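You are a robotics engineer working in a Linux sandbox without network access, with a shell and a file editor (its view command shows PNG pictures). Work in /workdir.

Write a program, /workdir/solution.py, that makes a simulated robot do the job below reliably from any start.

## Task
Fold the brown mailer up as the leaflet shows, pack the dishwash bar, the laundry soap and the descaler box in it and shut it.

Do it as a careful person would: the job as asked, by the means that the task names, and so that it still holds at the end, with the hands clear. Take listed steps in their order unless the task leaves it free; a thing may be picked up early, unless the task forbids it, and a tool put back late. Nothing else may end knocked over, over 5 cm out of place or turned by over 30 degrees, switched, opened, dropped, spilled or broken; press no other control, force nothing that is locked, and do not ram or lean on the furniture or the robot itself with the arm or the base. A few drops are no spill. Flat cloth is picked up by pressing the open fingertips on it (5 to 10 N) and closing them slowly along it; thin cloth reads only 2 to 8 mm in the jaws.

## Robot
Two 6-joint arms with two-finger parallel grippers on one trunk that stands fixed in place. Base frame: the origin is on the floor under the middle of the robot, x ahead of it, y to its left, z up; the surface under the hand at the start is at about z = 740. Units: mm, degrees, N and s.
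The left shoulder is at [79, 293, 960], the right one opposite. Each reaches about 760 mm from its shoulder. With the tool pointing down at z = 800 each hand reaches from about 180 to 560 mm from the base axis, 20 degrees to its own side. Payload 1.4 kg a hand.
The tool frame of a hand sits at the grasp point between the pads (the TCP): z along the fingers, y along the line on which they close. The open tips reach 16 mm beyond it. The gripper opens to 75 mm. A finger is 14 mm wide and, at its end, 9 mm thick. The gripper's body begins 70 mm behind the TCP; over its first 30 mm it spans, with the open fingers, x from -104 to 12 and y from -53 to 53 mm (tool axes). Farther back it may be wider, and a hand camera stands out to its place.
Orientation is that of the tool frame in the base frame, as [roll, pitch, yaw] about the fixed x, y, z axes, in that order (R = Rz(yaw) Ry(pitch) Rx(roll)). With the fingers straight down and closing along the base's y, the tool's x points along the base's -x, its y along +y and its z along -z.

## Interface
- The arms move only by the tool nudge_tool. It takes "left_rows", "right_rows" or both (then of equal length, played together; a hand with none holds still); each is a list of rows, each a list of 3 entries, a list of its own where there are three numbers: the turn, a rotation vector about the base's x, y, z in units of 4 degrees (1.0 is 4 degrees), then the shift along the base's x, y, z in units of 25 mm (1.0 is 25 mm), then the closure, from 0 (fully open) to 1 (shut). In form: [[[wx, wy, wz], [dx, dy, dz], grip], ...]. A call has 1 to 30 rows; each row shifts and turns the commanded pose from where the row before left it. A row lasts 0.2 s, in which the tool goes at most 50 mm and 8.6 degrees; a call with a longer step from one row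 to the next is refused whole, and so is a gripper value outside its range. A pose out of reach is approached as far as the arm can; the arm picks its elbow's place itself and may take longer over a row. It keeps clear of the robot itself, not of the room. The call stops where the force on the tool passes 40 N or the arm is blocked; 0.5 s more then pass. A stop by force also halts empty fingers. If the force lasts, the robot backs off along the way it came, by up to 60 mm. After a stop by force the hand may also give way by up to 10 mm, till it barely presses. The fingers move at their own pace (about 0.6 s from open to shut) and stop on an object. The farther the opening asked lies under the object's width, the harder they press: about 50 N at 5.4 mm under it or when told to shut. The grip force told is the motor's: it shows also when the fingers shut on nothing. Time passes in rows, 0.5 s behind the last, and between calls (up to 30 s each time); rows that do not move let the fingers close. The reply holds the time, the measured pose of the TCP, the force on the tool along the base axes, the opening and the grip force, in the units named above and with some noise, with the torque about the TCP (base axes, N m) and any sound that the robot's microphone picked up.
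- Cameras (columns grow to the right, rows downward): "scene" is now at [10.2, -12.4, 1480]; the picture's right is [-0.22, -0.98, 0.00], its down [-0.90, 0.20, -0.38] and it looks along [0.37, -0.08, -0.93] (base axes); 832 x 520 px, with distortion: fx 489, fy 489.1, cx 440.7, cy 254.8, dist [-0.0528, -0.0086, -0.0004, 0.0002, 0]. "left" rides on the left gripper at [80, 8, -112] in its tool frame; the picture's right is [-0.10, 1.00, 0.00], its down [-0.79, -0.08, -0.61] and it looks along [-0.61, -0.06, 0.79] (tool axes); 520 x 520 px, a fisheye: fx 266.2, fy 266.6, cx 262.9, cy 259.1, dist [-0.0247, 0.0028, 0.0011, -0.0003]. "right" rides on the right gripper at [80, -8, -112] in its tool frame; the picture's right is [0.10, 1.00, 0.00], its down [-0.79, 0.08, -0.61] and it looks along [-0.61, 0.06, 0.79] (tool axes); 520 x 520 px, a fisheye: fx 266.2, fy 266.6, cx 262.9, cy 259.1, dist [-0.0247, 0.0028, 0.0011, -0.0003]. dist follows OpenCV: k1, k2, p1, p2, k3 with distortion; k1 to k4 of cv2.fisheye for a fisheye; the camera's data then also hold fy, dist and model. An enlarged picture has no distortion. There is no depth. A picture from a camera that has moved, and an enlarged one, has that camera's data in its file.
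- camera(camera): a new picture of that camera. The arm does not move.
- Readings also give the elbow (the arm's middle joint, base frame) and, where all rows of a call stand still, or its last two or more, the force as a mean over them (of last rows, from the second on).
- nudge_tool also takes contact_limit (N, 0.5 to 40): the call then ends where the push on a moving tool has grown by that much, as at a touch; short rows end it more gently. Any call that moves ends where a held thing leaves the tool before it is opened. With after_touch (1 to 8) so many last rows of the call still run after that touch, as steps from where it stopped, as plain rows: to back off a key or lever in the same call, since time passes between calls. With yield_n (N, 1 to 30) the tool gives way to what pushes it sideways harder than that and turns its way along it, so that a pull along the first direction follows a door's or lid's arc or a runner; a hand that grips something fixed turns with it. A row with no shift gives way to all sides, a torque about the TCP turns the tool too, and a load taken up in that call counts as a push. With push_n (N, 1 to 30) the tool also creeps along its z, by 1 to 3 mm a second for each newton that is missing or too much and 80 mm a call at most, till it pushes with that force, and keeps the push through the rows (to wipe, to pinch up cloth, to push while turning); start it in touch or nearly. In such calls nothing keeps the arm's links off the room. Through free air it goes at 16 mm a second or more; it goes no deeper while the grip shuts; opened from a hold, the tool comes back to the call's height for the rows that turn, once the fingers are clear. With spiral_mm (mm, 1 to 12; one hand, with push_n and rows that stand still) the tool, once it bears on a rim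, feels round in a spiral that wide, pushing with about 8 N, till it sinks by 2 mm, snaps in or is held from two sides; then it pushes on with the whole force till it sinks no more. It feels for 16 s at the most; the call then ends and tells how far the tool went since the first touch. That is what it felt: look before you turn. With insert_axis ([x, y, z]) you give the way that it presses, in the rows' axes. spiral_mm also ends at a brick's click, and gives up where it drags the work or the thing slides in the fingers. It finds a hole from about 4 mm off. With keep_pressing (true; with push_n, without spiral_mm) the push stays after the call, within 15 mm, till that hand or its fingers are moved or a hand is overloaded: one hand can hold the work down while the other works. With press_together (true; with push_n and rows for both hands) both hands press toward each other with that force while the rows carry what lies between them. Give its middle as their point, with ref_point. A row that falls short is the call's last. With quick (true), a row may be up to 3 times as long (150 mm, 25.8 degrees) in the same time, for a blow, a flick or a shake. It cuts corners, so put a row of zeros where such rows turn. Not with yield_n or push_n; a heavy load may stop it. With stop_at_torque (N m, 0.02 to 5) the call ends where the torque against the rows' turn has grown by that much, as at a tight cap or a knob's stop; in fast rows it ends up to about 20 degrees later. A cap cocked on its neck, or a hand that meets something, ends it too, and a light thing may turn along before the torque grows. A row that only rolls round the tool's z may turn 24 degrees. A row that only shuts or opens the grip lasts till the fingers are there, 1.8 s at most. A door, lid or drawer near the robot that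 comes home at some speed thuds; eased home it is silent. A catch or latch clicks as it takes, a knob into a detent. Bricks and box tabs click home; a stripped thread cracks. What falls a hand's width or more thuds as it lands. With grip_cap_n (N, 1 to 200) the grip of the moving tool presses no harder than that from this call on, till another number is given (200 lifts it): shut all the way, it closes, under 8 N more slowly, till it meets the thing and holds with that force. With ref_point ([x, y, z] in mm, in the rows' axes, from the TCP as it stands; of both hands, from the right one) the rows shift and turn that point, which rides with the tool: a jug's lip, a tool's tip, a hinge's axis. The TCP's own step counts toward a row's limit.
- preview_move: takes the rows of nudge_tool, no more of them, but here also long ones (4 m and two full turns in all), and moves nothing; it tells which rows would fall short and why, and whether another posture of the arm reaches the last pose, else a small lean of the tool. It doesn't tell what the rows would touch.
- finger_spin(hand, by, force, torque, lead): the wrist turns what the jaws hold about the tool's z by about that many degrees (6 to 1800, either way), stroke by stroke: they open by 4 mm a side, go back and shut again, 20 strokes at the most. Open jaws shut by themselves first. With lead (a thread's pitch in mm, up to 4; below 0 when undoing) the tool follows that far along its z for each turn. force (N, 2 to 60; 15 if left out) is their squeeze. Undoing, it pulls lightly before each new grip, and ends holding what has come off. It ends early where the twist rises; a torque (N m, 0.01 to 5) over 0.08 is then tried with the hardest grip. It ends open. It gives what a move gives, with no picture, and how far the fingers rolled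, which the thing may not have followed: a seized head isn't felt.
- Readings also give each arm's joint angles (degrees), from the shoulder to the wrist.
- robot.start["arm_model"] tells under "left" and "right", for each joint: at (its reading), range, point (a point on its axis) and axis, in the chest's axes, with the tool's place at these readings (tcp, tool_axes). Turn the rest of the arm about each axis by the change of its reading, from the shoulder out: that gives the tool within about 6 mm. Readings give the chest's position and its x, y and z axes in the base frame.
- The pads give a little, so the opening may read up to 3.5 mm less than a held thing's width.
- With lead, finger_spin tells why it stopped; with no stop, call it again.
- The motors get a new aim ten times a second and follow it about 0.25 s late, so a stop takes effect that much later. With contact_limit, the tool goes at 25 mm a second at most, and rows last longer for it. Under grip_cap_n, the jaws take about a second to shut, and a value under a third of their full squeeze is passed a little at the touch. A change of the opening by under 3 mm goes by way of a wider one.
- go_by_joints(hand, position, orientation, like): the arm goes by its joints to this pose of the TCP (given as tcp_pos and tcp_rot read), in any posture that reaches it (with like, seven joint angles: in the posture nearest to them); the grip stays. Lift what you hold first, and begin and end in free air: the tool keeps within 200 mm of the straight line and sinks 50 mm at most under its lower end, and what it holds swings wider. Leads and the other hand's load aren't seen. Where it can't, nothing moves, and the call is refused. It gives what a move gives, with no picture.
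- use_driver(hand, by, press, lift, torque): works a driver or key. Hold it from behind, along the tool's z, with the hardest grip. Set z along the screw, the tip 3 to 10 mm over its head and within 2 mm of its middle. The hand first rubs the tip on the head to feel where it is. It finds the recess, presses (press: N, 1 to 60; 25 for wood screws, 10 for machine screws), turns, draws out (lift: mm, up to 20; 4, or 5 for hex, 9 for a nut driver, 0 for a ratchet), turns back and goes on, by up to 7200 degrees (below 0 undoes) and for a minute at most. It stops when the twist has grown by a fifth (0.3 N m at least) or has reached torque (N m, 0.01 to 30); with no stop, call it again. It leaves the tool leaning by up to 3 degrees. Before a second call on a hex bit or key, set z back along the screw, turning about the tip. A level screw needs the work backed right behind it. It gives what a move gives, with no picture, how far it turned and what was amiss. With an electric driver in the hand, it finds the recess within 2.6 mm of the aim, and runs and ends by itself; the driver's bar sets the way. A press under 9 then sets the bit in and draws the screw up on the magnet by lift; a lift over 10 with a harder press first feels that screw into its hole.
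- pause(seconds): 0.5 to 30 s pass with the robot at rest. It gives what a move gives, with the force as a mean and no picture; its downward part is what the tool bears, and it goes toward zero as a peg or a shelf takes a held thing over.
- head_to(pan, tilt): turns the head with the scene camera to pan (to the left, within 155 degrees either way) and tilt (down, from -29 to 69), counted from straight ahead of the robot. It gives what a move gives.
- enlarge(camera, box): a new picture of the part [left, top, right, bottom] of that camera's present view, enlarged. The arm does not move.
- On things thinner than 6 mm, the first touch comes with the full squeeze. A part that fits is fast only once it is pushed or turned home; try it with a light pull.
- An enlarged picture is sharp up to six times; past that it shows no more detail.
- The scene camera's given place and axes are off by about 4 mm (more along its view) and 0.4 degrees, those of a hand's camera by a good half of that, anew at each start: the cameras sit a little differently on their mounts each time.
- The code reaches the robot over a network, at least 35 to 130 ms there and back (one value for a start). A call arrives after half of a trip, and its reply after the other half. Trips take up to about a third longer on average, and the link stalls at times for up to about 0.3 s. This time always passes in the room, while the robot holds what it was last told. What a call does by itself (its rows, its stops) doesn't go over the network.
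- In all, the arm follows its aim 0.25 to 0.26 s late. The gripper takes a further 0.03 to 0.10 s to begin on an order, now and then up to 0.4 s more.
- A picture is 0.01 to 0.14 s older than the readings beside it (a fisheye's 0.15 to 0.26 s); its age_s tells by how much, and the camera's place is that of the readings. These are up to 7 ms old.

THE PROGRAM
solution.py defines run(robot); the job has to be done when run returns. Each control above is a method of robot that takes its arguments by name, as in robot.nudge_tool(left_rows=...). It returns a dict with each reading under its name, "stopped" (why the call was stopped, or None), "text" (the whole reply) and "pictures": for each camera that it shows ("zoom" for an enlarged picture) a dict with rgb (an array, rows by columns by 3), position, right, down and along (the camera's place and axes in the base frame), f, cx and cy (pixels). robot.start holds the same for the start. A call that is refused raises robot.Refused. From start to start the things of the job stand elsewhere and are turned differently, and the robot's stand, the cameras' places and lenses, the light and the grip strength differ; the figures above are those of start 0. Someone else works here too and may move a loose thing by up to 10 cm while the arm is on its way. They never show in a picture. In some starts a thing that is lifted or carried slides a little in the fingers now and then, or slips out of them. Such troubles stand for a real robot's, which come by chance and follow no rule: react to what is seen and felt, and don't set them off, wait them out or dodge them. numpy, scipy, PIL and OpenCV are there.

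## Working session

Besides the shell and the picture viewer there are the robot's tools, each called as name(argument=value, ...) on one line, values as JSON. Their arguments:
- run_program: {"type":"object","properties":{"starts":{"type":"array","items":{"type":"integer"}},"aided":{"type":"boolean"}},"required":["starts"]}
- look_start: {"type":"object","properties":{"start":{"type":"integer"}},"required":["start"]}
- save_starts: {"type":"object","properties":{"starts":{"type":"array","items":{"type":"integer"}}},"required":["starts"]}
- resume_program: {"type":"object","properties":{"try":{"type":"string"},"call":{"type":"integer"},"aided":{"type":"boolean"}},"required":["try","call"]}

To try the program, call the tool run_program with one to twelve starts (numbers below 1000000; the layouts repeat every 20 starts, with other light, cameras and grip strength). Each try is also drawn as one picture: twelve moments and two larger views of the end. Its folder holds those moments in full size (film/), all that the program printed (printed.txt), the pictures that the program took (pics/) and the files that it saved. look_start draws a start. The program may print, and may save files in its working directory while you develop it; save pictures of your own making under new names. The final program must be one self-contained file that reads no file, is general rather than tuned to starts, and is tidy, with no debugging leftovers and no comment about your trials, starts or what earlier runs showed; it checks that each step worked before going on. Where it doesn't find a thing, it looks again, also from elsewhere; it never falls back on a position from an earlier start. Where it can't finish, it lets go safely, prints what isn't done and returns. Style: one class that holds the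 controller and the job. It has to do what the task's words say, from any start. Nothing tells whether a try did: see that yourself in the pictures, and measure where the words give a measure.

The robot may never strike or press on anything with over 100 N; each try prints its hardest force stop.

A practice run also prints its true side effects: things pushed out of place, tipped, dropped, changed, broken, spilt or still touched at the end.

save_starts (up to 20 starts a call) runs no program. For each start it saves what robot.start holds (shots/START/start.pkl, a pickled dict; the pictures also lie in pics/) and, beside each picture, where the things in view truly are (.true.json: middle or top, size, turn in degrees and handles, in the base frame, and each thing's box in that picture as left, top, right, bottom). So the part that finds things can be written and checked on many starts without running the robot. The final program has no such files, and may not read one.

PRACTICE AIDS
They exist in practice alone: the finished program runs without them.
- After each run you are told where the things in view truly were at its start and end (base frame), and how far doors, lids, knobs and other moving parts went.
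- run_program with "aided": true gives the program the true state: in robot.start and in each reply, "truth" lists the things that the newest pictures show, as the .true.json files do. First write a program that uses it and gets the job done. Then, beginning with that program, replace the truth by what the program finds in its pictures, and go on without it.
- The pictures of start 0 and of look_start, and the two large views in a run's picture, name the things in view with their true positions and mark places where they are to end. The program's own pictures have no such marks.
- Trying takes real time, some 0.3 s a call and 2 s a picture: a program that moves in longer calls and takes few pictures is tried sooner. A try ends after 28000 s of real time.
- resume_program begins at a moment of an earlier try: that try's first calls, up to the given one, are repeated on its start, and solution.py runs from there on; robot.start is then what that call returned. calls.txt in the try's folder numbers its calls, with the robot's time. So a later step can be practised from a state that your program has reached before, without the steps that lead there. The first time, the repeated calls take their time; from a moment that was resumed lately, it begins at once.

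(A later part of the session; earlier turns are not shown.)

```bash
cd /workdir; ls; wc -l src/*.py dev/*.py; cat src/a_geom.py
```

```text
build.py
cal.py
cal2.py
coll.py
dev
dry.py
ed.py
kin.py
lg.py
mont.py
pics
plan.py
runs
shots
show.sh
solution.py
src
start0
t_find.py
tipcal.py
tmp
tools.py
vis.py
  360 src/a_geom.py
  318 src/b_ctrl.py
  358 src/c_job.py
   69 src/dev.py
  161 dev/base.py
   25 dev/e1.py
   29 dev/e2.py
   24 dev/e3.py
   18 dev/e4.py
   22 dev/e5.py
   11 dev/e6.py
   19 dev/e7.py
   26 dev/lib1.py
   37 dev/lib2.py
   19 dev/x1.py
   26 dev/x10.py
    5 dev/x11.py
    8 dev/x2.py
   26 dev/x3.py
    8 dev/x4.py
   23 dev/x5.py
   14 dev/x6.py
   50 dev/x7.py
   15 dev/x8.py
    6 dev/x9.py
 1677 total
"""Folds a roll-end mailer, packs three products in it and shuts it.

Lengths are in mm and angles in degrees. The mailer's frame has its origin on the table under
the middle of the floor panel, x to the right, y toward the lid and z up.
"""
import re
from collections import namedtuple
from itertools import product

import cv2
import numpy as np
from scipy.ndimage import map_coordinates
from scipy.spatial.transform import Rotation

HANDS = ("left", "right")
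SIDE = {"left": -1, "right": 1}
OTHER = {"left": "right", "right": "left"}
TABLE_Z = 740.0
WORK_PLACE = (362.0, -100.0)                  # x and yaw at which the hands reach the front wall and the sides
TIP = np.array([0.0, 0.0, 16.0])             # end of the fingers in the tool frame
TIP_CORNER = np.array([6.5, 0.0, 14.0])      # the corner of it that the hand's camera sees
JOINTS = [0, 1, 3, 4, 5, 6]                  # the entries of a joint reading that move
STIFFNESS = np.array([340, 400, 400, 14, 14, 13.0])   # of the joints, N m / rad
UP = np.array([0.0, 0.0, 1.0])
# Each product's length and width, the colour channel that rules its pack, and its place across the box.
PRODUCTS = {"descaler box": (70, 50, 0, 58), "dishwash bar": (75, 48, 1, -58), "laundry soap": (80, 45, 2, 0)}
RULING = ((1, 1.9, 1.9), (1.2, 1, 1.55), (1.75, 1.15, 1))   # by how much it exceeds red, green and blue

# A point on a hand's way. Without a grip the fingers keep theirs; the force is what the tips exert.
Way = namedtuple("Way", "tips axes grip force", defaults=(None, None))


def turn(axis, degrees):
    """Rotation matrix about an axis."""
    x, y, z = np.asarray(axis, float) / np.linalg.norm(axis)
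    k = np.array([[0, -z, y], [z, 0, -x], [-y, x, 0]])
    a = np.radians(degrees)
    return np.eye(3) + np.sin(a) * k + (1 - np.cos(a)) * k @ k


def turn_vector(matrix):
    """Rotation vector of a matrix, in degrees."""
    return Rotation.from_matrix(matrix).as_rotvec(degrees=True)


def turn_by(vector):
    return Rotation.from_rotvec(vector, degrees=True).as_matrix()


def heading(degrees):
    a = np.radians(degrees)
    return np.array([np.cos(a), np.sin(a), 0.0])


def attitude(spin=0.0, lean=0.0, toward=90.0):
    """Tool axes: fingers down, the camera toward -y turned by spin, the tips leading by lean."""
    return (turn(heading(toward - 90), lean) @ turn(UP, spin + 90) @ np.diag([-1.0, 1, -1]))


def pad_way(point, axes, facing, opening, force=None):
    """The Way that puts the tip of the pad that faces a direction at a point."""
    across = axes[:, 1] * np.sign(axes[:, 1] @ facing)
    return Way(point + across * opening / 2, axes, 1 - opening / 75, force)


def swing(out, up, degrees):
    """The direction of a flap that is folded so far from out toward up, and that of its motion."""
    cos, sin, _ = heading(degrees)
    return cos * out + sin * up, cos * up - sin * out


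def blank_panels():
    """The die cut: name -> (parent, point on the crease, outward direction, outline)."""
    corner = [(70 + 22 * np.cos(a), 292.5 + 22 * np.sin(a)) for a in np.linspace(0, np.pi / 2, 5)]
    panels = {
        "floor": (None, None, None, [(-108.2, -66.5), (108.2, -66.5), (108.2, 66.5), (-108.2, 66.5)]),
        "front": ("floor", (0, -66.5), (0, -1),
                  [(-105, -66.5), (-105, -128.8), (-11, -128.8), (-7.8, -121), (0, -117.8),
                   (7.8, -121), (11, -128.8), (105, -128.8), (105, -66.5)]),
        "back": ("floor", (0, 66.5), (0, 1), [(-105, 66.5), (105, 66.5), (105, 129.5), (-105, 129.5)]),
        "lid": ("back", (0, 129.5), (0, 1), [(-97, 129.5), (97, 129.5), (97, 258.5), (-97, 258.5)]),
        "tuck": ("lid", (0, 258.5), (0, 1),
                 [(92, 258.5)] + corner + [(-x, y) for x, y in corner[::-1]] + [(-92, 258.5)]),
    }
    ear = [(105, 69.5), (163, 69.5), (167, 73), (167, 110.5), (142, 123.5), (105, 127)]
    wing = [(97, 250), (150, 232), (150, 185), (141, 169), (132, 156), (123, 145), (115, 138),
            (107, 133.5), (97, 131)]
    inner = [(177.8, 63.5), (238.5, 60.5), (238.5, 48), (241.5, 47), (241.5, 22), (238.5, 21)]
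    for hand, s in SIDE.items():
        for name, parent, crease, outline in (
                ("back ear", "back", 105, ear),
                ("front ear", "front", 105, [(x, -y) for x, y in ear]),
                ("wing", "lid", 97, wing),
                ("outer", "floor", 108.2, [(108.2, -67.5), (171.3, -67.5), (171.3, 67.5), (108.2, 67.5)]),
                ("top", f"{hand} outer", 171.3, [(171.3, -63.5), (177.8, -63.5), (177.8, 63.5), (171.3, 63.5)]),
                ("inner", f"{hand} top", 177.8, inner + [(x, -y) for x, y in inner[::-1]])):
            panels[f"{hand} {name}"] = (parent, (s * crease, 0), (s, 0), [(s * x, y) for x, y in outline])
    return panels


def rim_of(outline, step=5.0):
    """An outline as a fine polygon, with sample points on it and their anticlockwise tangents."""
    a = np.c_[np.array(outline, float), np.zeros(len(outline))]
    b = np.roll(a, -1, 0)
    sense = np.sign(np.cross(a, b)[:, 2].sum())
    polygon, points, tangents = [], [], []
    for p, q in zip(a, b):
        length = np.linalg.norm(q - p)
        n = max(1, round(length / step))
        polygon += [p + (q - p) * k / n for k in range(n)]
        if length > 7:
            points += [p + (q - p) * (k + 0.5) / n for k in range(n)]
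            tangents += [sense * (q - p) / length] * n
    return np.array(polygon), np.array(points).reshape(-1, 3), np.array(tangents).reshape(-1, 3)


PANELS = blank_panels()
RIMS = {name: rim_of(panel[3]) for name, panel in PANELS.items()}


def panel_frames(angles):
    """For each panel, the turn and shift from the flat die cut into the mailer's frame."""
    frames = {"floor": (np.eye(3), 1.5 * UP)}
    for name, (parent, crease, out, _) in list(PANELS.items())[1:]:
        fold = turn([out[1], -out[0], 0], angles.get(name, 0.0))
        crease = np.array([*crease, 0.0])
        axes, origin = frames[parent]
        frames[name] = (axes @ fold, origin + axes @ (crease - fold @ crease))
    return frames


def hinge(name, at, angles):
    """A point on a panel's crease, that far along it, the panel's direction when flat, and its inside."""
    parent, crease, out, _ = PANELS[name]
    axes, origin = panel_frames(angles)[parent]
    return axes @ (np.array([*crease, 0.0]) + at * np.abs([out[1], out[0], 0])) + origin, axes @ [*out, 0], axes[:, 2]


def hangs_on(name, ancestor):
    return name is not None and (name == ancestor or hangs_on(PANELS[name][0], ancestor))


def project(view, points):
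    """Pixels of points that are given in the base frame."""
    x, y, z = np.moveaxis((np.asarray(points) - view["position"]) @ view["axes"], -1, 0)
    k = view.get("dist")
    if view.get("model") == "fisheye":
        r = np.hypot(x, y) + 1e-9
        a = np.arctan2(r, z)
        scale = a * (1 + k[0] * a**2 + k[1] * a**4 + k[2] * a**6 + k[3] * a**8) / r
        x, y = x * scale, y * scale
    else:
        x, y = x / z, y / z
        if k is not None:
            r2 = np.minimum(x * x + y * y, 2.0)
            scale = 1 + k[0] * r2 + k[1] * r2**2 + k[4] * r2**3
            x, y = (x * scale + 2 * k[2] * x * y + k[3] * (r2 + 2 * x * x),
                    y * scale + k[2] * (r2 + 2 * y * y) + 2 * k[3] * x * y)
    return np.stack([view["cx"] + view["f"] * x, view["cy"] + view.get("fy", view["f"]) * y], -1)


def rays(view, pixels):
    """Unit directions in the base frame through these pixels."""
    pixels = np.asarray(pixels, float).reshape(-1, 1, 2)
    matrix = np.array([[view["f"], 0, view["cx"]], [0, view.get("fy", view["f"]), view["cy"]], [0, 0, 1]])
    undistort = cv2.fisheye.undistortPoints if view.get("model") == "fisheye" else cv2.undistortPoints
    xy = undistort(pixels, matrix, np.array(view.get("dist", np.zeros(5)), float))[:, 0]
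    d = np.c_[xy, np.ones(len(xy))] @ view["axes"].T
    return d / np.linalg.norm(d, axis=1)[:, None]


def sample(image, pixels):
    return map_coordinates(image, [pixels[..., 1], pixels[..., 0]], order=1, mode="nearest")


def as_view(picture):
    """A picture with its camera's axes as a matrix, its brightness and its brownness."""
    view = {k: v for k, v in picture.items() if v is not None}
    view["position"] = np.array(picture["position"], float)
    view["axes"] = Rotation.from_matrix(
        np.array([picture["right"], picture["down"], picture["along"]], float).T).as_matrix()
    smooth = cv2.GaussianBlur(np.asarray(picture["rgb"], np.float32), (0, 0), 0.7) + 4
    view["light"] = smooth.mean(2)
    view["brown"] = np.log(smooth[..., 0] / smooth[..., 2])
    view["red"] = np.log(smooth[..., 0] / smooth[..., 1])
    return view


def silhouette(view, pose, angles):
    """Points on the mailer's outline as this view would show it.

    Gives their places in the base frame, their outward normals in the picture and their panels.
    """
    mask = np.zeros(view["light"].shape, np.uint8)
    points, tangents, normals, names = [], [], [], []
    for name, (axes, origin) in panel_frames(angles).items():
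        axes, origin = pose[0] @ axes, pose[0] @ origin + pose[1]
        polygon, rim, along = RIMS[name]
        pixels = np.clip(project(view, polygon @ axes.T + origin), -3000, 3000)
        cv2.fillPoly(mask, [np.round(pixels * 8).astype(np.int32)], 1, shift=3)
        points.append(rim @ axes.T + origin)
        tangents.append(along @ axes.T)
        normals.append(np.tile(axes[:, 2], (len(rim), 1)))
        names += [name] * len(rim)
    points, tangents, normals = map(np.vstack, (points, tangents, normals))
    pixels = project(view, points)
    along = project(view, points + tangents) - pixels
    out = np.c_[along[:, 1], -along[:, 0]] / (np.linalg.norm(along, axis=1)[:, None] + 1e-9)

    def sense(direction):
        return np.sign(((project(view, points + direction) - pixels) * out).sum(1))[:, None]

    out = out * sense(np.cross(tangents, normals))
    points = points + 1.5 * normals * sense(normals)
    pixels = project(view, points)
    size = np.array(mask.shape[::-1])
    free = ((pixels > 8) & (pixels < size - 9)).all(1) & (np.linalg.norm(along, axis=1) > 0.2)
    for distance in (3, 6):
        u, v = np.clip(np.round(pixels + out * distance).astype(int), 0, size - 1).T
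        free &= mask[v, u] == 0
    return points[free], out[free], np.array(names)[free]


def card_edges(view, pixels, normals, reach):
    """How far along each normal the card ends, and whether it does so within reach."""
    steps = np.arange(-reach - 4, reach + 4.1, 0.5)
    line = pixels[:, None] + normals[:, None] * steps[None, :, None]
    brown, light = sample(view["brown"], line), sample(view["light"], line)
    total = np.c_[np.zeros(len(line)), np.cumsum(brown, 1)]
    at = np.arange(8, len(steps) - 8)
    drop = (total[:, at] - total[:, at - 6] - total[:, at + 7] + total[:, at + 1]) / 6
    dim = np.minimum(light[:, at - 6], light[:, at + 6])
    bright = np.maximum(light[:, at - 6], light[:, at + 6])
    drop = np.where((dim > 0.4 * bright) & (dim > 28) & (drop < 0.8), drop, 0)
    best = (np.minimum(drop, 0.5) * (1 - 0.3 * np.abs(steps[at]) / reach)).argmax(1)
    row, column = np.arange(len(line))[:, None], at[best][:, None]
    inside = brown[row, column - np.arange(5, 8)].mean(1, keepdims=True)
    outside = brown[row, column + np.arange(5, 8)].mean(1, keepdims=True)
    share = np.clip((brown[row, column + np.arange(-4, 5)] - outside) / np.maximum(inside - outside, 0.05), 0, 1)
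    return steps[at[best]] + (share.sum(1) - 4.5) / 2, drop[row[:, 0], best] > 0.13


def fit_outline(view, pose, angles, pivot, spread, loose, reaches):
    """Fits the mailer's outline to a view.

    The unknowns are a shift and a turn about the pivot, with the prior covariance spread, and
    the creases in loose (name -> standard deviation).
    """
    prior = np.diag(np.r_[np.zeros(6), [1 / s**2 for s in loose.values()]])
    prior[:6, :6] = np.linalg.inv(spread)
    x = np.zeros(len(prior))
    fit = {"found": 0, "share": 0.0}
    for reach in reaches:
        rotation = turn_by(x[3:6])
        now = (rotation @ pose[0], rotation @ (pose[1] - pivot) + pivot + x[:3])
        bent = {**angles, **{name: angles.get(name, 0) + a for name, a in zip(loose, x[6:])}}
        points, normals, names = silhouette(view, now, bent)
        pixels = project(view, points)
        lit = np.minimum(sample(view["light"], pixels + 3 * normals), sample(view["light"], pixels - 3 * normals))
        lit = lit > 0.45 * np.percentile(view["light"], 80)
        if lit.sum() < 12:
            return {"found": 0, "share": 0.0}
        offset, seen = card_edges(view, pixels, normals, reach)
        slope = np.stack([((project(view, points + 0.1 * e) - pixels) * normals).sum(1) * 10 for e in np.eye(3)], 1)
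        columns = [slope, np.radians(np.cross(points - pivot - x[:3], slope))]
        frames = panel_frames(bent)
        for name in loose:
            _, crease, out, _ = PANELS[name]
            axes, origin = now[0] @ frames[name][0], now[0] @ frames[name][1] + now[1]
            sweep = np.cross(axes @ [out[1], -out[0], 0], points - origin - axes @ [*crease, 0])
            moved = np.isin(names, [n for n in PANELS if hangs_on(n, name)])
            columns.append(np.radians((sweep * slope).sum(1) * moved)[:, None])
        jacobian, step = np.hstack(columns), np.zeros(len(x))
        for k in range(1, 7):
            miss = jacobian @ step - offset
            weight = 0.25 * seen / (1 + (miss / max(0.8, reach * 0.62**k))**2)**2
            information = jacobian.T @ (jacobian * weight[:, None]) + prior
            step -= np.linalg.solve(information, jacobian.T @ (weight * miss) + prior @ (x + step))
        x += step
        good = seen & (np.abs(jacobian @ step - offset) < 1.5)
        fit = {"pose": now, "angles": bent, "change": x[:6], "spread": np.linalg.inv(information)[:6, :6],
               "found": int(good.sum()), "share": (good & lit).sum() / lit.sum(),
               "names": names, "good": good, "lit": lit, "pixels": pixels + normals * offset[:, None]}
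    return fit


def search_outline(view, pose, angles, span, twist):
    """The place on the table, within span and twist of a pose, that suits a view best."""
    points, normals, _ = silhouette(view, pose, angles)
    rim = (points - pose[1]) @ pose[0]
    ahead = rays(view, project(view, points) + 8 * normals) - rays(view, project(view, points))
    ahead = ahead / np.linalg.norm(ahead, axis=1)[:, None] @ pose[0]
    keep = slice(None, None, max(1, len(rim) // 120))
    rim, ahead = rim[keep], ahead[keep]
    usable = (view["light"] > 0.3 * np.percentile(view["light"], 80)) & (view["brown"] > 0) & (view["red"] < 0.6)
    brown = cv2.GaussianBlur(np.clip(view["brown"], 0, 1.2), (0, 0), 1.5)
    size = np.array(brown.shape[::-1])

    def at(image, places):
        u, v = np.moveaxis(np.clip(np.round(project(view, places)).astype(int), 0, size - 1), -1, 0)
        return image[v, u]

    best = pose
    for step, margin in ((16, 14), (5, 6)):
        grid = np.arange(-span, span + 1, step)
        shifts = np.array([(x, y, 0) for x in grid for y in grid])[:, None] + best[1]
        trials = []
        for angle in np.arange(-twist, twist + 0.1, step / 4):
            axes = turn(UP, angle) @ best[0]
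            inside, outside = (shifts + (rim + s * margin * ahead) @ axes.T for s in (-1, 1))
            drop = np.clip(at(brown, inside) - at(brown, outside), -0.25, 0.25)
            score = (drop * (at(usable, inside) & at(usable, outside))).mean(1)
            trials.append((score.max(), axes, shifts[score.argmax(), 0]))
        best = max(trials, key=lambda trial: trial[0])[1:]
        span, twist = 15, 5
    return best


def fingertip_pixel(view, place, direction):
    """The pixel of the dark fingertip that is expected at a place, or None."""
    centre = project(view, place)
    along = project(view, place + direction) - centre
    along /= np.linalg.norm(along)
    across = np.array([-along[1], along[0]])
    scale = view["f"] / np.linalg.norm(place - view["position"])
    steps = np.arange(-10, 10, 0.1) * scale
    patch = sample(np.asarray(view["rgb"], np.float32).max(2),
                   centre + steps[:, None, None] * along + steps[None, :, None] * across)
    dark, bright = np.percentile(patch[:15], 8), np.median(patch[-40:])
    count, labels = cv2.connectedComponents((patch < (dark + bright) / 2).astype(np.uint8))
    if count < 2 or bright < 1.8 * dark or not labels[0].any():
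        return None
    finger = labels == np.bincount(labels[0][labels[0] > 0]).argmax()
    end = np.flatnonzero(finger.sum(1) >= 6).max()
    columns = np.nonzero(finger[max(end - 10, 0):end + 1])[1]
    if end > len(steps) - 10 or np.ptp(columns) > 45:
        return None
    return centre + steps[end] * along + steps[columns].mean() * across


def find_product(view, name, centre, span, height=TABLE_Z + 12):
    """A product's middle and the heading of its long side, looked for within span of a place."""
    length, width, channel, _ = PRODUCTS[name]
    steps = np.arange(-span, span + 1.0)
    x, y = np.meshgrid(centre[0] + steps, centre[1] + steps)
    pixels = project(view, np.stack([x, y, np.full_like(x, height)], -1)).astype(np.float32)
    top = cv2.remap(np.asarray(view["rgb"]), pixels[..., 0], pixels[..., 1], cv2.INTER_LINEAR)
    top = cv2.GaussianBlur(top.astype(np.float32), (0, 0), 1.0) + 4
    mask = (top[..., [channel]] >= top * RULING[channel]).all(2).astype(np.uint8)
    mask = cv2.morphologyEx(mask, cv2.MORPH_OPEN, np.ones((3, 3)))
    mask = cv2.morphologyEx(mask, cv2.MORPH_CLOSE, cv2.getStructuringElement(cv2.MORPH_ELLIPSE, (27, 27)))
    best, least = None, 22.0
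    for contour in cv2.findContours(mask, cv2.RETR_EXTERNAL, cv2.CHAIN_APPROX_SIMPLE)[0]:
        (u, v), (a, b), angle = cv2.minAreaRect(contour)
        miss = np.hypot(max(a, b) - length - 2, min(a, b) - width - 2)
        if miss < least and cv2.contourArea(cv2.convexHull(contour)) > 0.8 * a * b:
            best, least = (np.array([centre[0] + u - span, centre[1] + v - span, height]), angle + 90 * (a < b)), miss
    return best
```

```bash
cd /workdir; cat src/b_ctrl.py
```

```text
class MailerPacker:
    """Controller and job.

    One Kalman filter holds the joint offsets of both arms, the scene camera's error and the
    mailer's place. Each hand works in the mailer's frame as its own camera saw that last.
    """

    SLOT = {"left": slice(0, 6), "right": slice(6, 12), "scene": slice(12, 18), "mailer": slice(18, 21)}

    def __init__(self, robot):
        self.robot = robot
        self.reading = robot.start
        self.chest = np.array(robot.start["chest position"], float)
        self.state = np.zeros(21)
        self.covariance = np.diag(np.array([2.0] * 12 + [4, 4, 6, 0.4, 0.4, 0.4] + [50, 50, 20])**2)
        self.angles = {}
        self.aim = {hand: self.read_pose(hand) for hand in HANDS}
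        self.grip = {hand: 0.0 for hand in HANDS}
        self.frame, self.mount = {}, {}
        self.tip_shift = {hand: np.zeros(3) for hand in HANDS}
        for hand in HANDS:
            view, (axes, place) = as_view(robot.start["pictures"][hand]), self.aim[hand]
            self.mount[hand] = (axes.T @ view["axes"], axes.T @ (view["position"] - place))

    # Kinematics. A pose is (axes, place); "read" poses are the motors', the others are true.

    def read_pose(self, hand):
        return (Rotation.from_euler("xyz", self.reading[f"{hand}_tcp_rot"], degrees=True).as_matrix(),
                np.array(self.reading[f"{hand}_tcp_pos"], float))

    def forward(self, hand, joints):
        """The tool's pose at these joint angles, and the Jacobian of its tips (per degree)."""
        model = self.robot.start["arm_model"][hand]
        axes, shift, points, directions = np.eye(3), self.chest, [], []
        for index, angle in zip(JOINTS, joints):
            point, axis = np.array(model["point"][index]), model["axis"][index]
            points.append(axes @ point + shift)
            directions.append(axes @ axis)
            rotation = turn(axis, angle - model["at"][index])
            axes, shift = axes @ rotation, shift + axes @ (point - rotation @ point)
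        pose = (axes @ np.array(model["tool_axes"]).T, axes @ model["tcp"] + shift)
        lever = pose[1] + pose[0] @ TIP - np.array(points)
        return pose, np.vstack([np.radians(np.cross(directions, lever)).T, np.array(directions).T])

    def inverse(self, hand, pose, margin=0.0, offsets=0.0):
        """Joint angles for a pose, kept that far inside their ranges, and how far they miss it."""
        low, high = np.array(self.robot.start["arm_model"][hand]["range"], float)[JOINTS].T + offsets
        joints = np.array(self.reading[f"{hand}_joint angles"], float)[JOINTS]
        joints[2] = max(joints[2], 45)
        weight = np.array([1, 1, 1, 3.5, 3.5, 3.5])
        for _ in range(40):
            (axes, place), jacobian = self.forward(hand, joints)
            miss = weight * np.r_[pose[1] + pose[0] @ TIP - place - axes @ TIP, turn_vector(pose[0] @ axes.T)]
            if np.linalg.norm(miss) < 0.03:
                break
            jacobian = jacobian * weight[:, None]
            step = np.linalg.solve(jacobian.T @ jacobian + 0.01 * np.eye(6), jacobian.T @ miss)
            joints = joints + step * min(1, 30 / np.abs(step).max())
            joints[5] = (joints[5] + 180) % 360 - 180
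            joints[:5] = np.clip(joints, low + margin, high - margin)[:5]
        return joints, np.linalg.norm(miss) + max(0, abs(joints[5]) - high[5] + margin)

    def offset_pose(self, hand, pose, sense, force=None):
        """A read pose made true (sense 1), or the aim for a true pose and a force on the tips (-1)."""
        joints, _ = self.inverse(hand, pose)
        (axes, place), jacobian = self.forward(hand, joints)
        joints = joints + sense * self.state[self.SLOT[hand]]
        if force is not None:
            joints += np.degrees(np.degrees(jacobian[:3].T @ force) / 1000 / STIFFNESS)
        (new_axes, new_place), _ = self.forward(hand, joints)
        return Rotation.from_matrix(new_axes @ axes.T @ pose[0]).as_matrix(), pose[1] + new_place - place

    def mailer_pose(self):
        x, y, yaw = self.state[self.SLOT["mailer"]]
        return turn(UP, yaw), np.array([x, y, TABLE_Z])

    def to_base(self, hand, tips, axes):
        """The tool's pose in the base frame for its tips' place and axes in the mailer's frame."""
        frame_axes, origin = self.frame.get(hand) or self.mailer_pose()
        return frame_axes @ axes, frame_axes @ (np.asarray(tips, float) - axes @ TIP) + origin

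    def where(self, hand, pose=None):
        """The place of the fingertips and the tool's axes in the mailer's frame."""
        frame_axes, origin = self.frame.get(hand) or self.mailer_pose()
        axes, place = self.offset_pose(hand, pose or self.read_pose(hand), 1)
        return frame_axes.T @ (place + axes @ TIP - origin), frame_axes.T @ axes

    def aimed(self, hand):
        """Where the fingertips would be in the mailer's frame if nothing held them back."""
        return self.where(hand, self.aim[hand])[0]

    def lag(self, hand):
        return self.where(hand)[0] - self.aimed(hand)

    def reaches(self, hand, tips, axes):
        joints, miss = self.inverse(hand, self.to_base(hand, tips, axes), margin=6, offsets=self.state[self.SLOT[hand]])
        return miss < 0.5 and joints[2] - self.state[self.SLOT[hand]][2] > 36

    def lean_for(self, hand, ways, along=None):
        """The least lean, away from the shoulder or along a line, with which a hand reaches all these Ways."""
        frame_axes, origin = self.frame.get(hand) or self.mailer_pose()
        shoulder = frame_axes.T @ (self.robot.start["arm_model"][hand]["point"][0] + self.chest - origin)
        outward = np.mean([way[0] for way in ways], 0) - shoulder
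        if along is not None:
            outward = along * np.sign(along @ outward)
        for degrees in range(0, 55, 5):
            lean = turn(np.cross(outward, UP), degrees)
            if all(self.reaches(hand, way[0], lean @ way[1]) for way in ways):
                return lean
        raise RuntimeError(f"the {hand} hand does not reach its work")

    def leaning(self, hand, places, axes, along=None):
        return self.lean_for(hand, [(place, axes) for place in places], along) @ axes

    # Motion

    def send(self, poses, step=45.0, restarts=3, **options):
        """Plays read poses (hand -> list of (axes, place, grip)) as rows; False if that is stopped.

        The way is taken up again where the robot halts only because card has slid out of the jaws,
        or because of a jolt on the hand that holds the mailer down.
        """
        rows, stages = {hand: [] for hand in poses}, []
        for index, stage in enumerate(zip(*poses.values())):
            legs = {}
            for hand, (axes, place, grip) in zip(poses, stage):
                legs[hand] = (turn_vector(axes @ self.aim[hand][0].T), place - self.aim[hand][1], self.grip[hand], grip)
                self.aim[hand], self.grip[hand] = (axes, place), grip
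            n = max(max(np.linalg.norm(w) / min(8.0, step / 3), np.linalg.norm(d) / step) for w, d, _, _ in legs.values())
            n = max(1, int(np.ceil(n)))
            stages += [index] * n
            for hand, (w, d, old, new) in legs.items():
                rows[hand] += [[(w / 4 / n).tolist(), (d / 25 / n).tolist(), float(old + (new - old) * (k + 1) / n)]
                               for k in range(n)]
        for first in range(0, len(stages), 30):
            self.reading = self.robot.nudge_tool(
                **{f"{hand}_rows": rows[hand][first:first + 30] for hand in rows}, **options)
            if self.reading["stopped"]:
                resting = {hand: [(*self.aim[hand], self.grip[hand])] for hand in HANDS if hand not in poses}
                self.aim = {hand: self.read_pose(hand) for hand in HANDS}
                halt = re.search(r"row (\d+) \((\w+) hand\)", self.reading["stopped"])
                if not (halt and restarts and (halt[2] in resting or "left the tool" in self.reading["stopped"])):
                    return False
                row = first + int(halt[1]) - 1
                self.grip.update({hand: rows[hand][row][2] for hand in rows})
                if resting and not self.send(resting, 12, 0):
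                    return False
                return self.send({hand: poses[hand][stages[row]:] for hand in poses}, step, restarts - 1, **options)
            short = [hand for hand in rows if f"{hand} hand out of reach" in self.reading["text"]]
            if short:
                self.aim.update({hand: self.read_pose(hand) for hand in short})
                return False
        return True

    def move(self, paths, step=45.0, **options):
        """Moves hands together along paths of Way points in the mailer's frame."""
        poses = {}
        for hand, path in paths.items():
            poses[hand], grip = [], self.grip[hand]
            for way in (Way(*point) for point in path):
                grip = grip if way.grip is None else way.grip
                push = None if way.force is None else self.mailer_pose()[0] @ way.force
                poses[hand].append((*self.offset_pose(hand, self.to_base(hand, way.tips, way.axes), -1, push), grip))
        return self.send(poses, step, **options)

    def go(self, hand, *path, **options):
        """Moves one hand, and gives the job up if it does not get through."""
        if not self.move({hand: path}, **options):
            raise RuntimeError(f"the {hand} hand was stopped on its way")

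    def press(self, hand, force, seconds=1.0, direction=-UP):
        """Has the robot push with this force for a while, and works out how far its aim has crept."""
        axis = self.mailer_pose()[0] @ direction / np.linalg.norm(direction)
        rows = [[[0, 0, 0], [0, 0, 0], self.grip[hand]]] * round(5 * seconds)
        self.reading = self.robot.nudge_tool(**{f"{hand}_rows": rows}, push_n=force, insert_axis=axis.tolist())
        if self.reading["stopped"]:
            self.aim = {hand: self.read_pose(hand) for hand in HANDS}
            raise RuntimeError(f"the {hand} hand was stopped while it pressed")
        joints = self.inverse(hand, self.read_pose(hand))[0]
        along = np.linalg.solve(self.forward(hand, joints)[1], np.r_[axis, 0, 0, 0])
        stiffness = along * STIFFNESS * np.radians(1)**2 * 1000
        creep = (force - stiffness @ (self.inverse(hand, self.aim[hand])[0] - joints)) / (stiffness @ along)
        self.aim[hand] = (self.aim[hand][0], self.aim[hand][1] + creep * axis); self.note('press %.1f'%creep, hand)

    def touch_down(self, hand, place, axes, depth=15.0):
        """Lowers the tips onto the surface expected at a place; gives the height at which they rest."""
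        pose = self.to_base(hand, place, axes)
        give = (self.offset_pose(hand, pose, 0, UP)[1] - pose[1])[2]
        step = float(np.clip(14 * give, 1.5, 4.0))
        free = self.reading[f"{hand}_contact_force"][2]
        for aim in np.arange(min(2.5, 5 - 2 * step), -depth, -step):
            self.go(hand, (np.asarray(place) + aim * UP, axes), step=12)
            height = self.where(hand)[0][2]
            if height > place[2] + aim + 2.2 or self.reading[f"{hand}_contact_force"][2] > free + 6:
                return height
        return place[2]

    def rise(self, hand, height):
        """Takes a hand straight up into free air, where it is known to stand at its aim."""
        tips, axes = self.where(hand)
        if tips[2] < height - 5:
            tips[2] = height
            self.go(hand, (tips, self.leaning(hand, [tips], axes)))
        if np.linalg.norm(self.lag(hand)) > 3:
            self.aim[hand] = self.read_pose(hand)

    def travel(self, hand, tips, axes, grip=None, height=110):
        """Takes a hand to a place over the work, turning it the way that its joints can."""
        self.rise(hand, height)
        here, end = self.where(hand)[0], np.array([*tips[:2], max(tips[2], height)])
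        first, last = (self.inverse(hand, pose)[0] for pose in (self.read_pose(hand), self.to_base(hand, end, axes)))
        frame_axes = (self.frame.get(hand) or self.mailer_pose())[0]
        turned = [(here + f * (end - here), frame_axes.T @ self.forward(hand, first + f * (last - first))[0][0], grip)
                  for f in (0.33, 0.67) if np.abs(last - first).max() > 50]
        self.go(hand, *turned, (end, axes, grip), *([(tips, axes)] if tips[2] < height else []))

    # Sight

    def view_of(self, camera, picture=None):
        """A picture with its camera's true pose, a pivot, and how the filter's state moves it."""
        view = as_view(picture or self.robot.camera(camera=camera)["pictures"][camera])
        if camera == "scene":
            error = self.state[self.SLOT["scene"]]
            view["position"] = view["position"] + error[:3]
            view["axes"] = turn_by(error[3:]) @ view["axes"]
            view["pivot"], view["jacobian"] = view["position"], np.eye(6)
            return view
        mount_axes, mount_place = self.mount[camera]
        axes = view["axes"] @ mount_axes.T
        view["read"] = (axes, view["position"] - axes @ mount_place)
        axes, place = self.offset_pose(camera, view["read"], 1)
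        view["tool"] = (axes, place)
        view["axes"], view["position"] = axes @ mount_axes, place + axes @ (mount_place - self.tip_shift[camera])
        view["pivot"] = place + axes @ TIP
        view["jacobian"] = self.forward(camera, self.inverse(camera, view["read"])[0])[1]
        return view

    def enlarged(self, camera, view, points, border):
        """An enlarged view that takes in these points of the base frame."""
        pixels = project(view, points)
        size = np.array(view["light"].shape[::-1])
        middle = (pixels.min(0) + pixels.max(0)) / 2
        half = size * min(0.5, ((np.ptp(pixels, axis=0) / 2 + border) / size).max())
        middle = np.clip(middle, half, size - half)
        box = [int(v) for v in (*(middle - half), *(middle + half))]
        return self.robot.enlarge(camera=camera, box=box)["pictures"]["zoom"]

    def absorb(self, camera, view, slack, loose=None):
        """Fits the mailer to a view and updates the filter. Slack is how far it may have slid."""
        pose = self.mailer_pose()
        covariance = self.covariance.copy()
        covariance[self.SLOT["mailer"], self.SLOT["mailer"]] += np.diag([slack, slack, slack / 3])**2
        effect = np.zeros((6, 21))
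        effect[:, self.SLOT[camera]] = -view["jacobian"]
        effect[:, self.SLOT["mailer"]] = np.array(
            [[1, 0, 0, 0, 0, 0], [0, 1, 0, 0, 0, 0], [*np.radians(np.cross(UP, view["pivot"] - pose[1])), *UP]]).T
        own = [0.3] * 3 + [0.05] * 3 if camera == "scene" else [1.8] * 3 + [0.35] * 3
        spread = effect @ covariance @ effect.T + np.diag(own)**2
        loose = {**{name: 5.0 for name, angle in self.angles.items() if angle}, **(loose or {})}
        unsure = [name for name in loose if loose[name] >= 10]
        best = {"found": 0, "share": 0.0}
        for *steps, reaches in product(*[(0, -1.3, 1.3)] * len(unsure), ((12, 8, 5, 3, 3, 3), (36, 26, 18, 12, 8, 5, 3, 3))):
            guess = {name: self.angles.get(name, 0) + step * loose[name] for name, step in zip(unsure, steps)}
            fit = fit_outline(view, pose, {**self.angles, **guess}, view["pivot"], spread, loose, reaches)
            best = max(best, fit, key=lambda f: f["found"] * f["share"])
            if best["share"] > 0.88:
                break
        if best["found"] < 35 or best["share"] < 0.55:
            return None
        gain = covariance @ effect.T @ np.linalg.inv(spread)
        self.state = self.state + gain @ best["change"]
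        self.covariance = covariance + gain @ (best["spread"] - spread) @ gain.T
        self.angles = best["angles"]
        self.frame = {}
        if camera != "scene":
            axes, place = self.offset_pose(camera, view["read"], 1)
            rotation = axes @ view["tool"][0].T
            self.frame[camera] = (rotation @ best["pose"][0], rotation @ (best["pose"][1] - view["tool"][1]) + place)
        return best

    def survey(self, span=130, twist=40):
        """Searches the scene camera's picture for the mailer."""
        view = self.view_of("scene")
        axes, origin = search_outline(view, self.mailer_pose(), self.angles, span, twist)
        before = self.state.copy()
        self.state[self.SLOT["mailer"]] = [*origin[:2], np.degrees(np.arctan2(axes[1, 0], axes[0, 0]))]
        fit = self.absorb("scene", view, 15)
        if fit is None:
            self.state = before
        return view if fit else None

    def look(self, hand, slack=4.0, loose=None):
        """Finds the mailer with a hand's camera, if need be with the scene camera's help."""
        fit = self.absorb(hand, self.view_of(hand), slack, loose)
        if fit is None:
            self.survey()
            fit = self.absorb(hand, self.view_of(hand), 10, loose)
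        if fit is None:
            raise RuntimeError("the mailer is not seen as it should be")
        return fit

    def find_fingertips(self, hand, view):
        """Measures where the open fingertips are in the hand's camera; False if they don't show."""
        axes, place = view["tool"]
        corners = [place + axes @ (TIP_CORNER + [0, y, 0]) for y in (-38, 38)]
        close = as_view(self.enlarged(hand, view, corners, 26))
        axes, place = view["read"]
        pixels = [fingertip_pixel(close, place + axes @ (TIP_CORNER + [0, y, 0]), axes[:, 2]) for y in (-38, 38)]
        if any(pixel is None for pixel in pixels):
            return False
        a, b = rays(close, pixels) @ axes
        middle = (a + b) / np.linalg.norm(a + b)
        shift = self.mount[hand][1] + middle * 38 / np.tan(np.arccos(a @ b) / 2) - TIP_CORNER
        if np.linalg.norm(shift) > 12:
            return False
        self.tip_shift[hand] = shift
        return True
```

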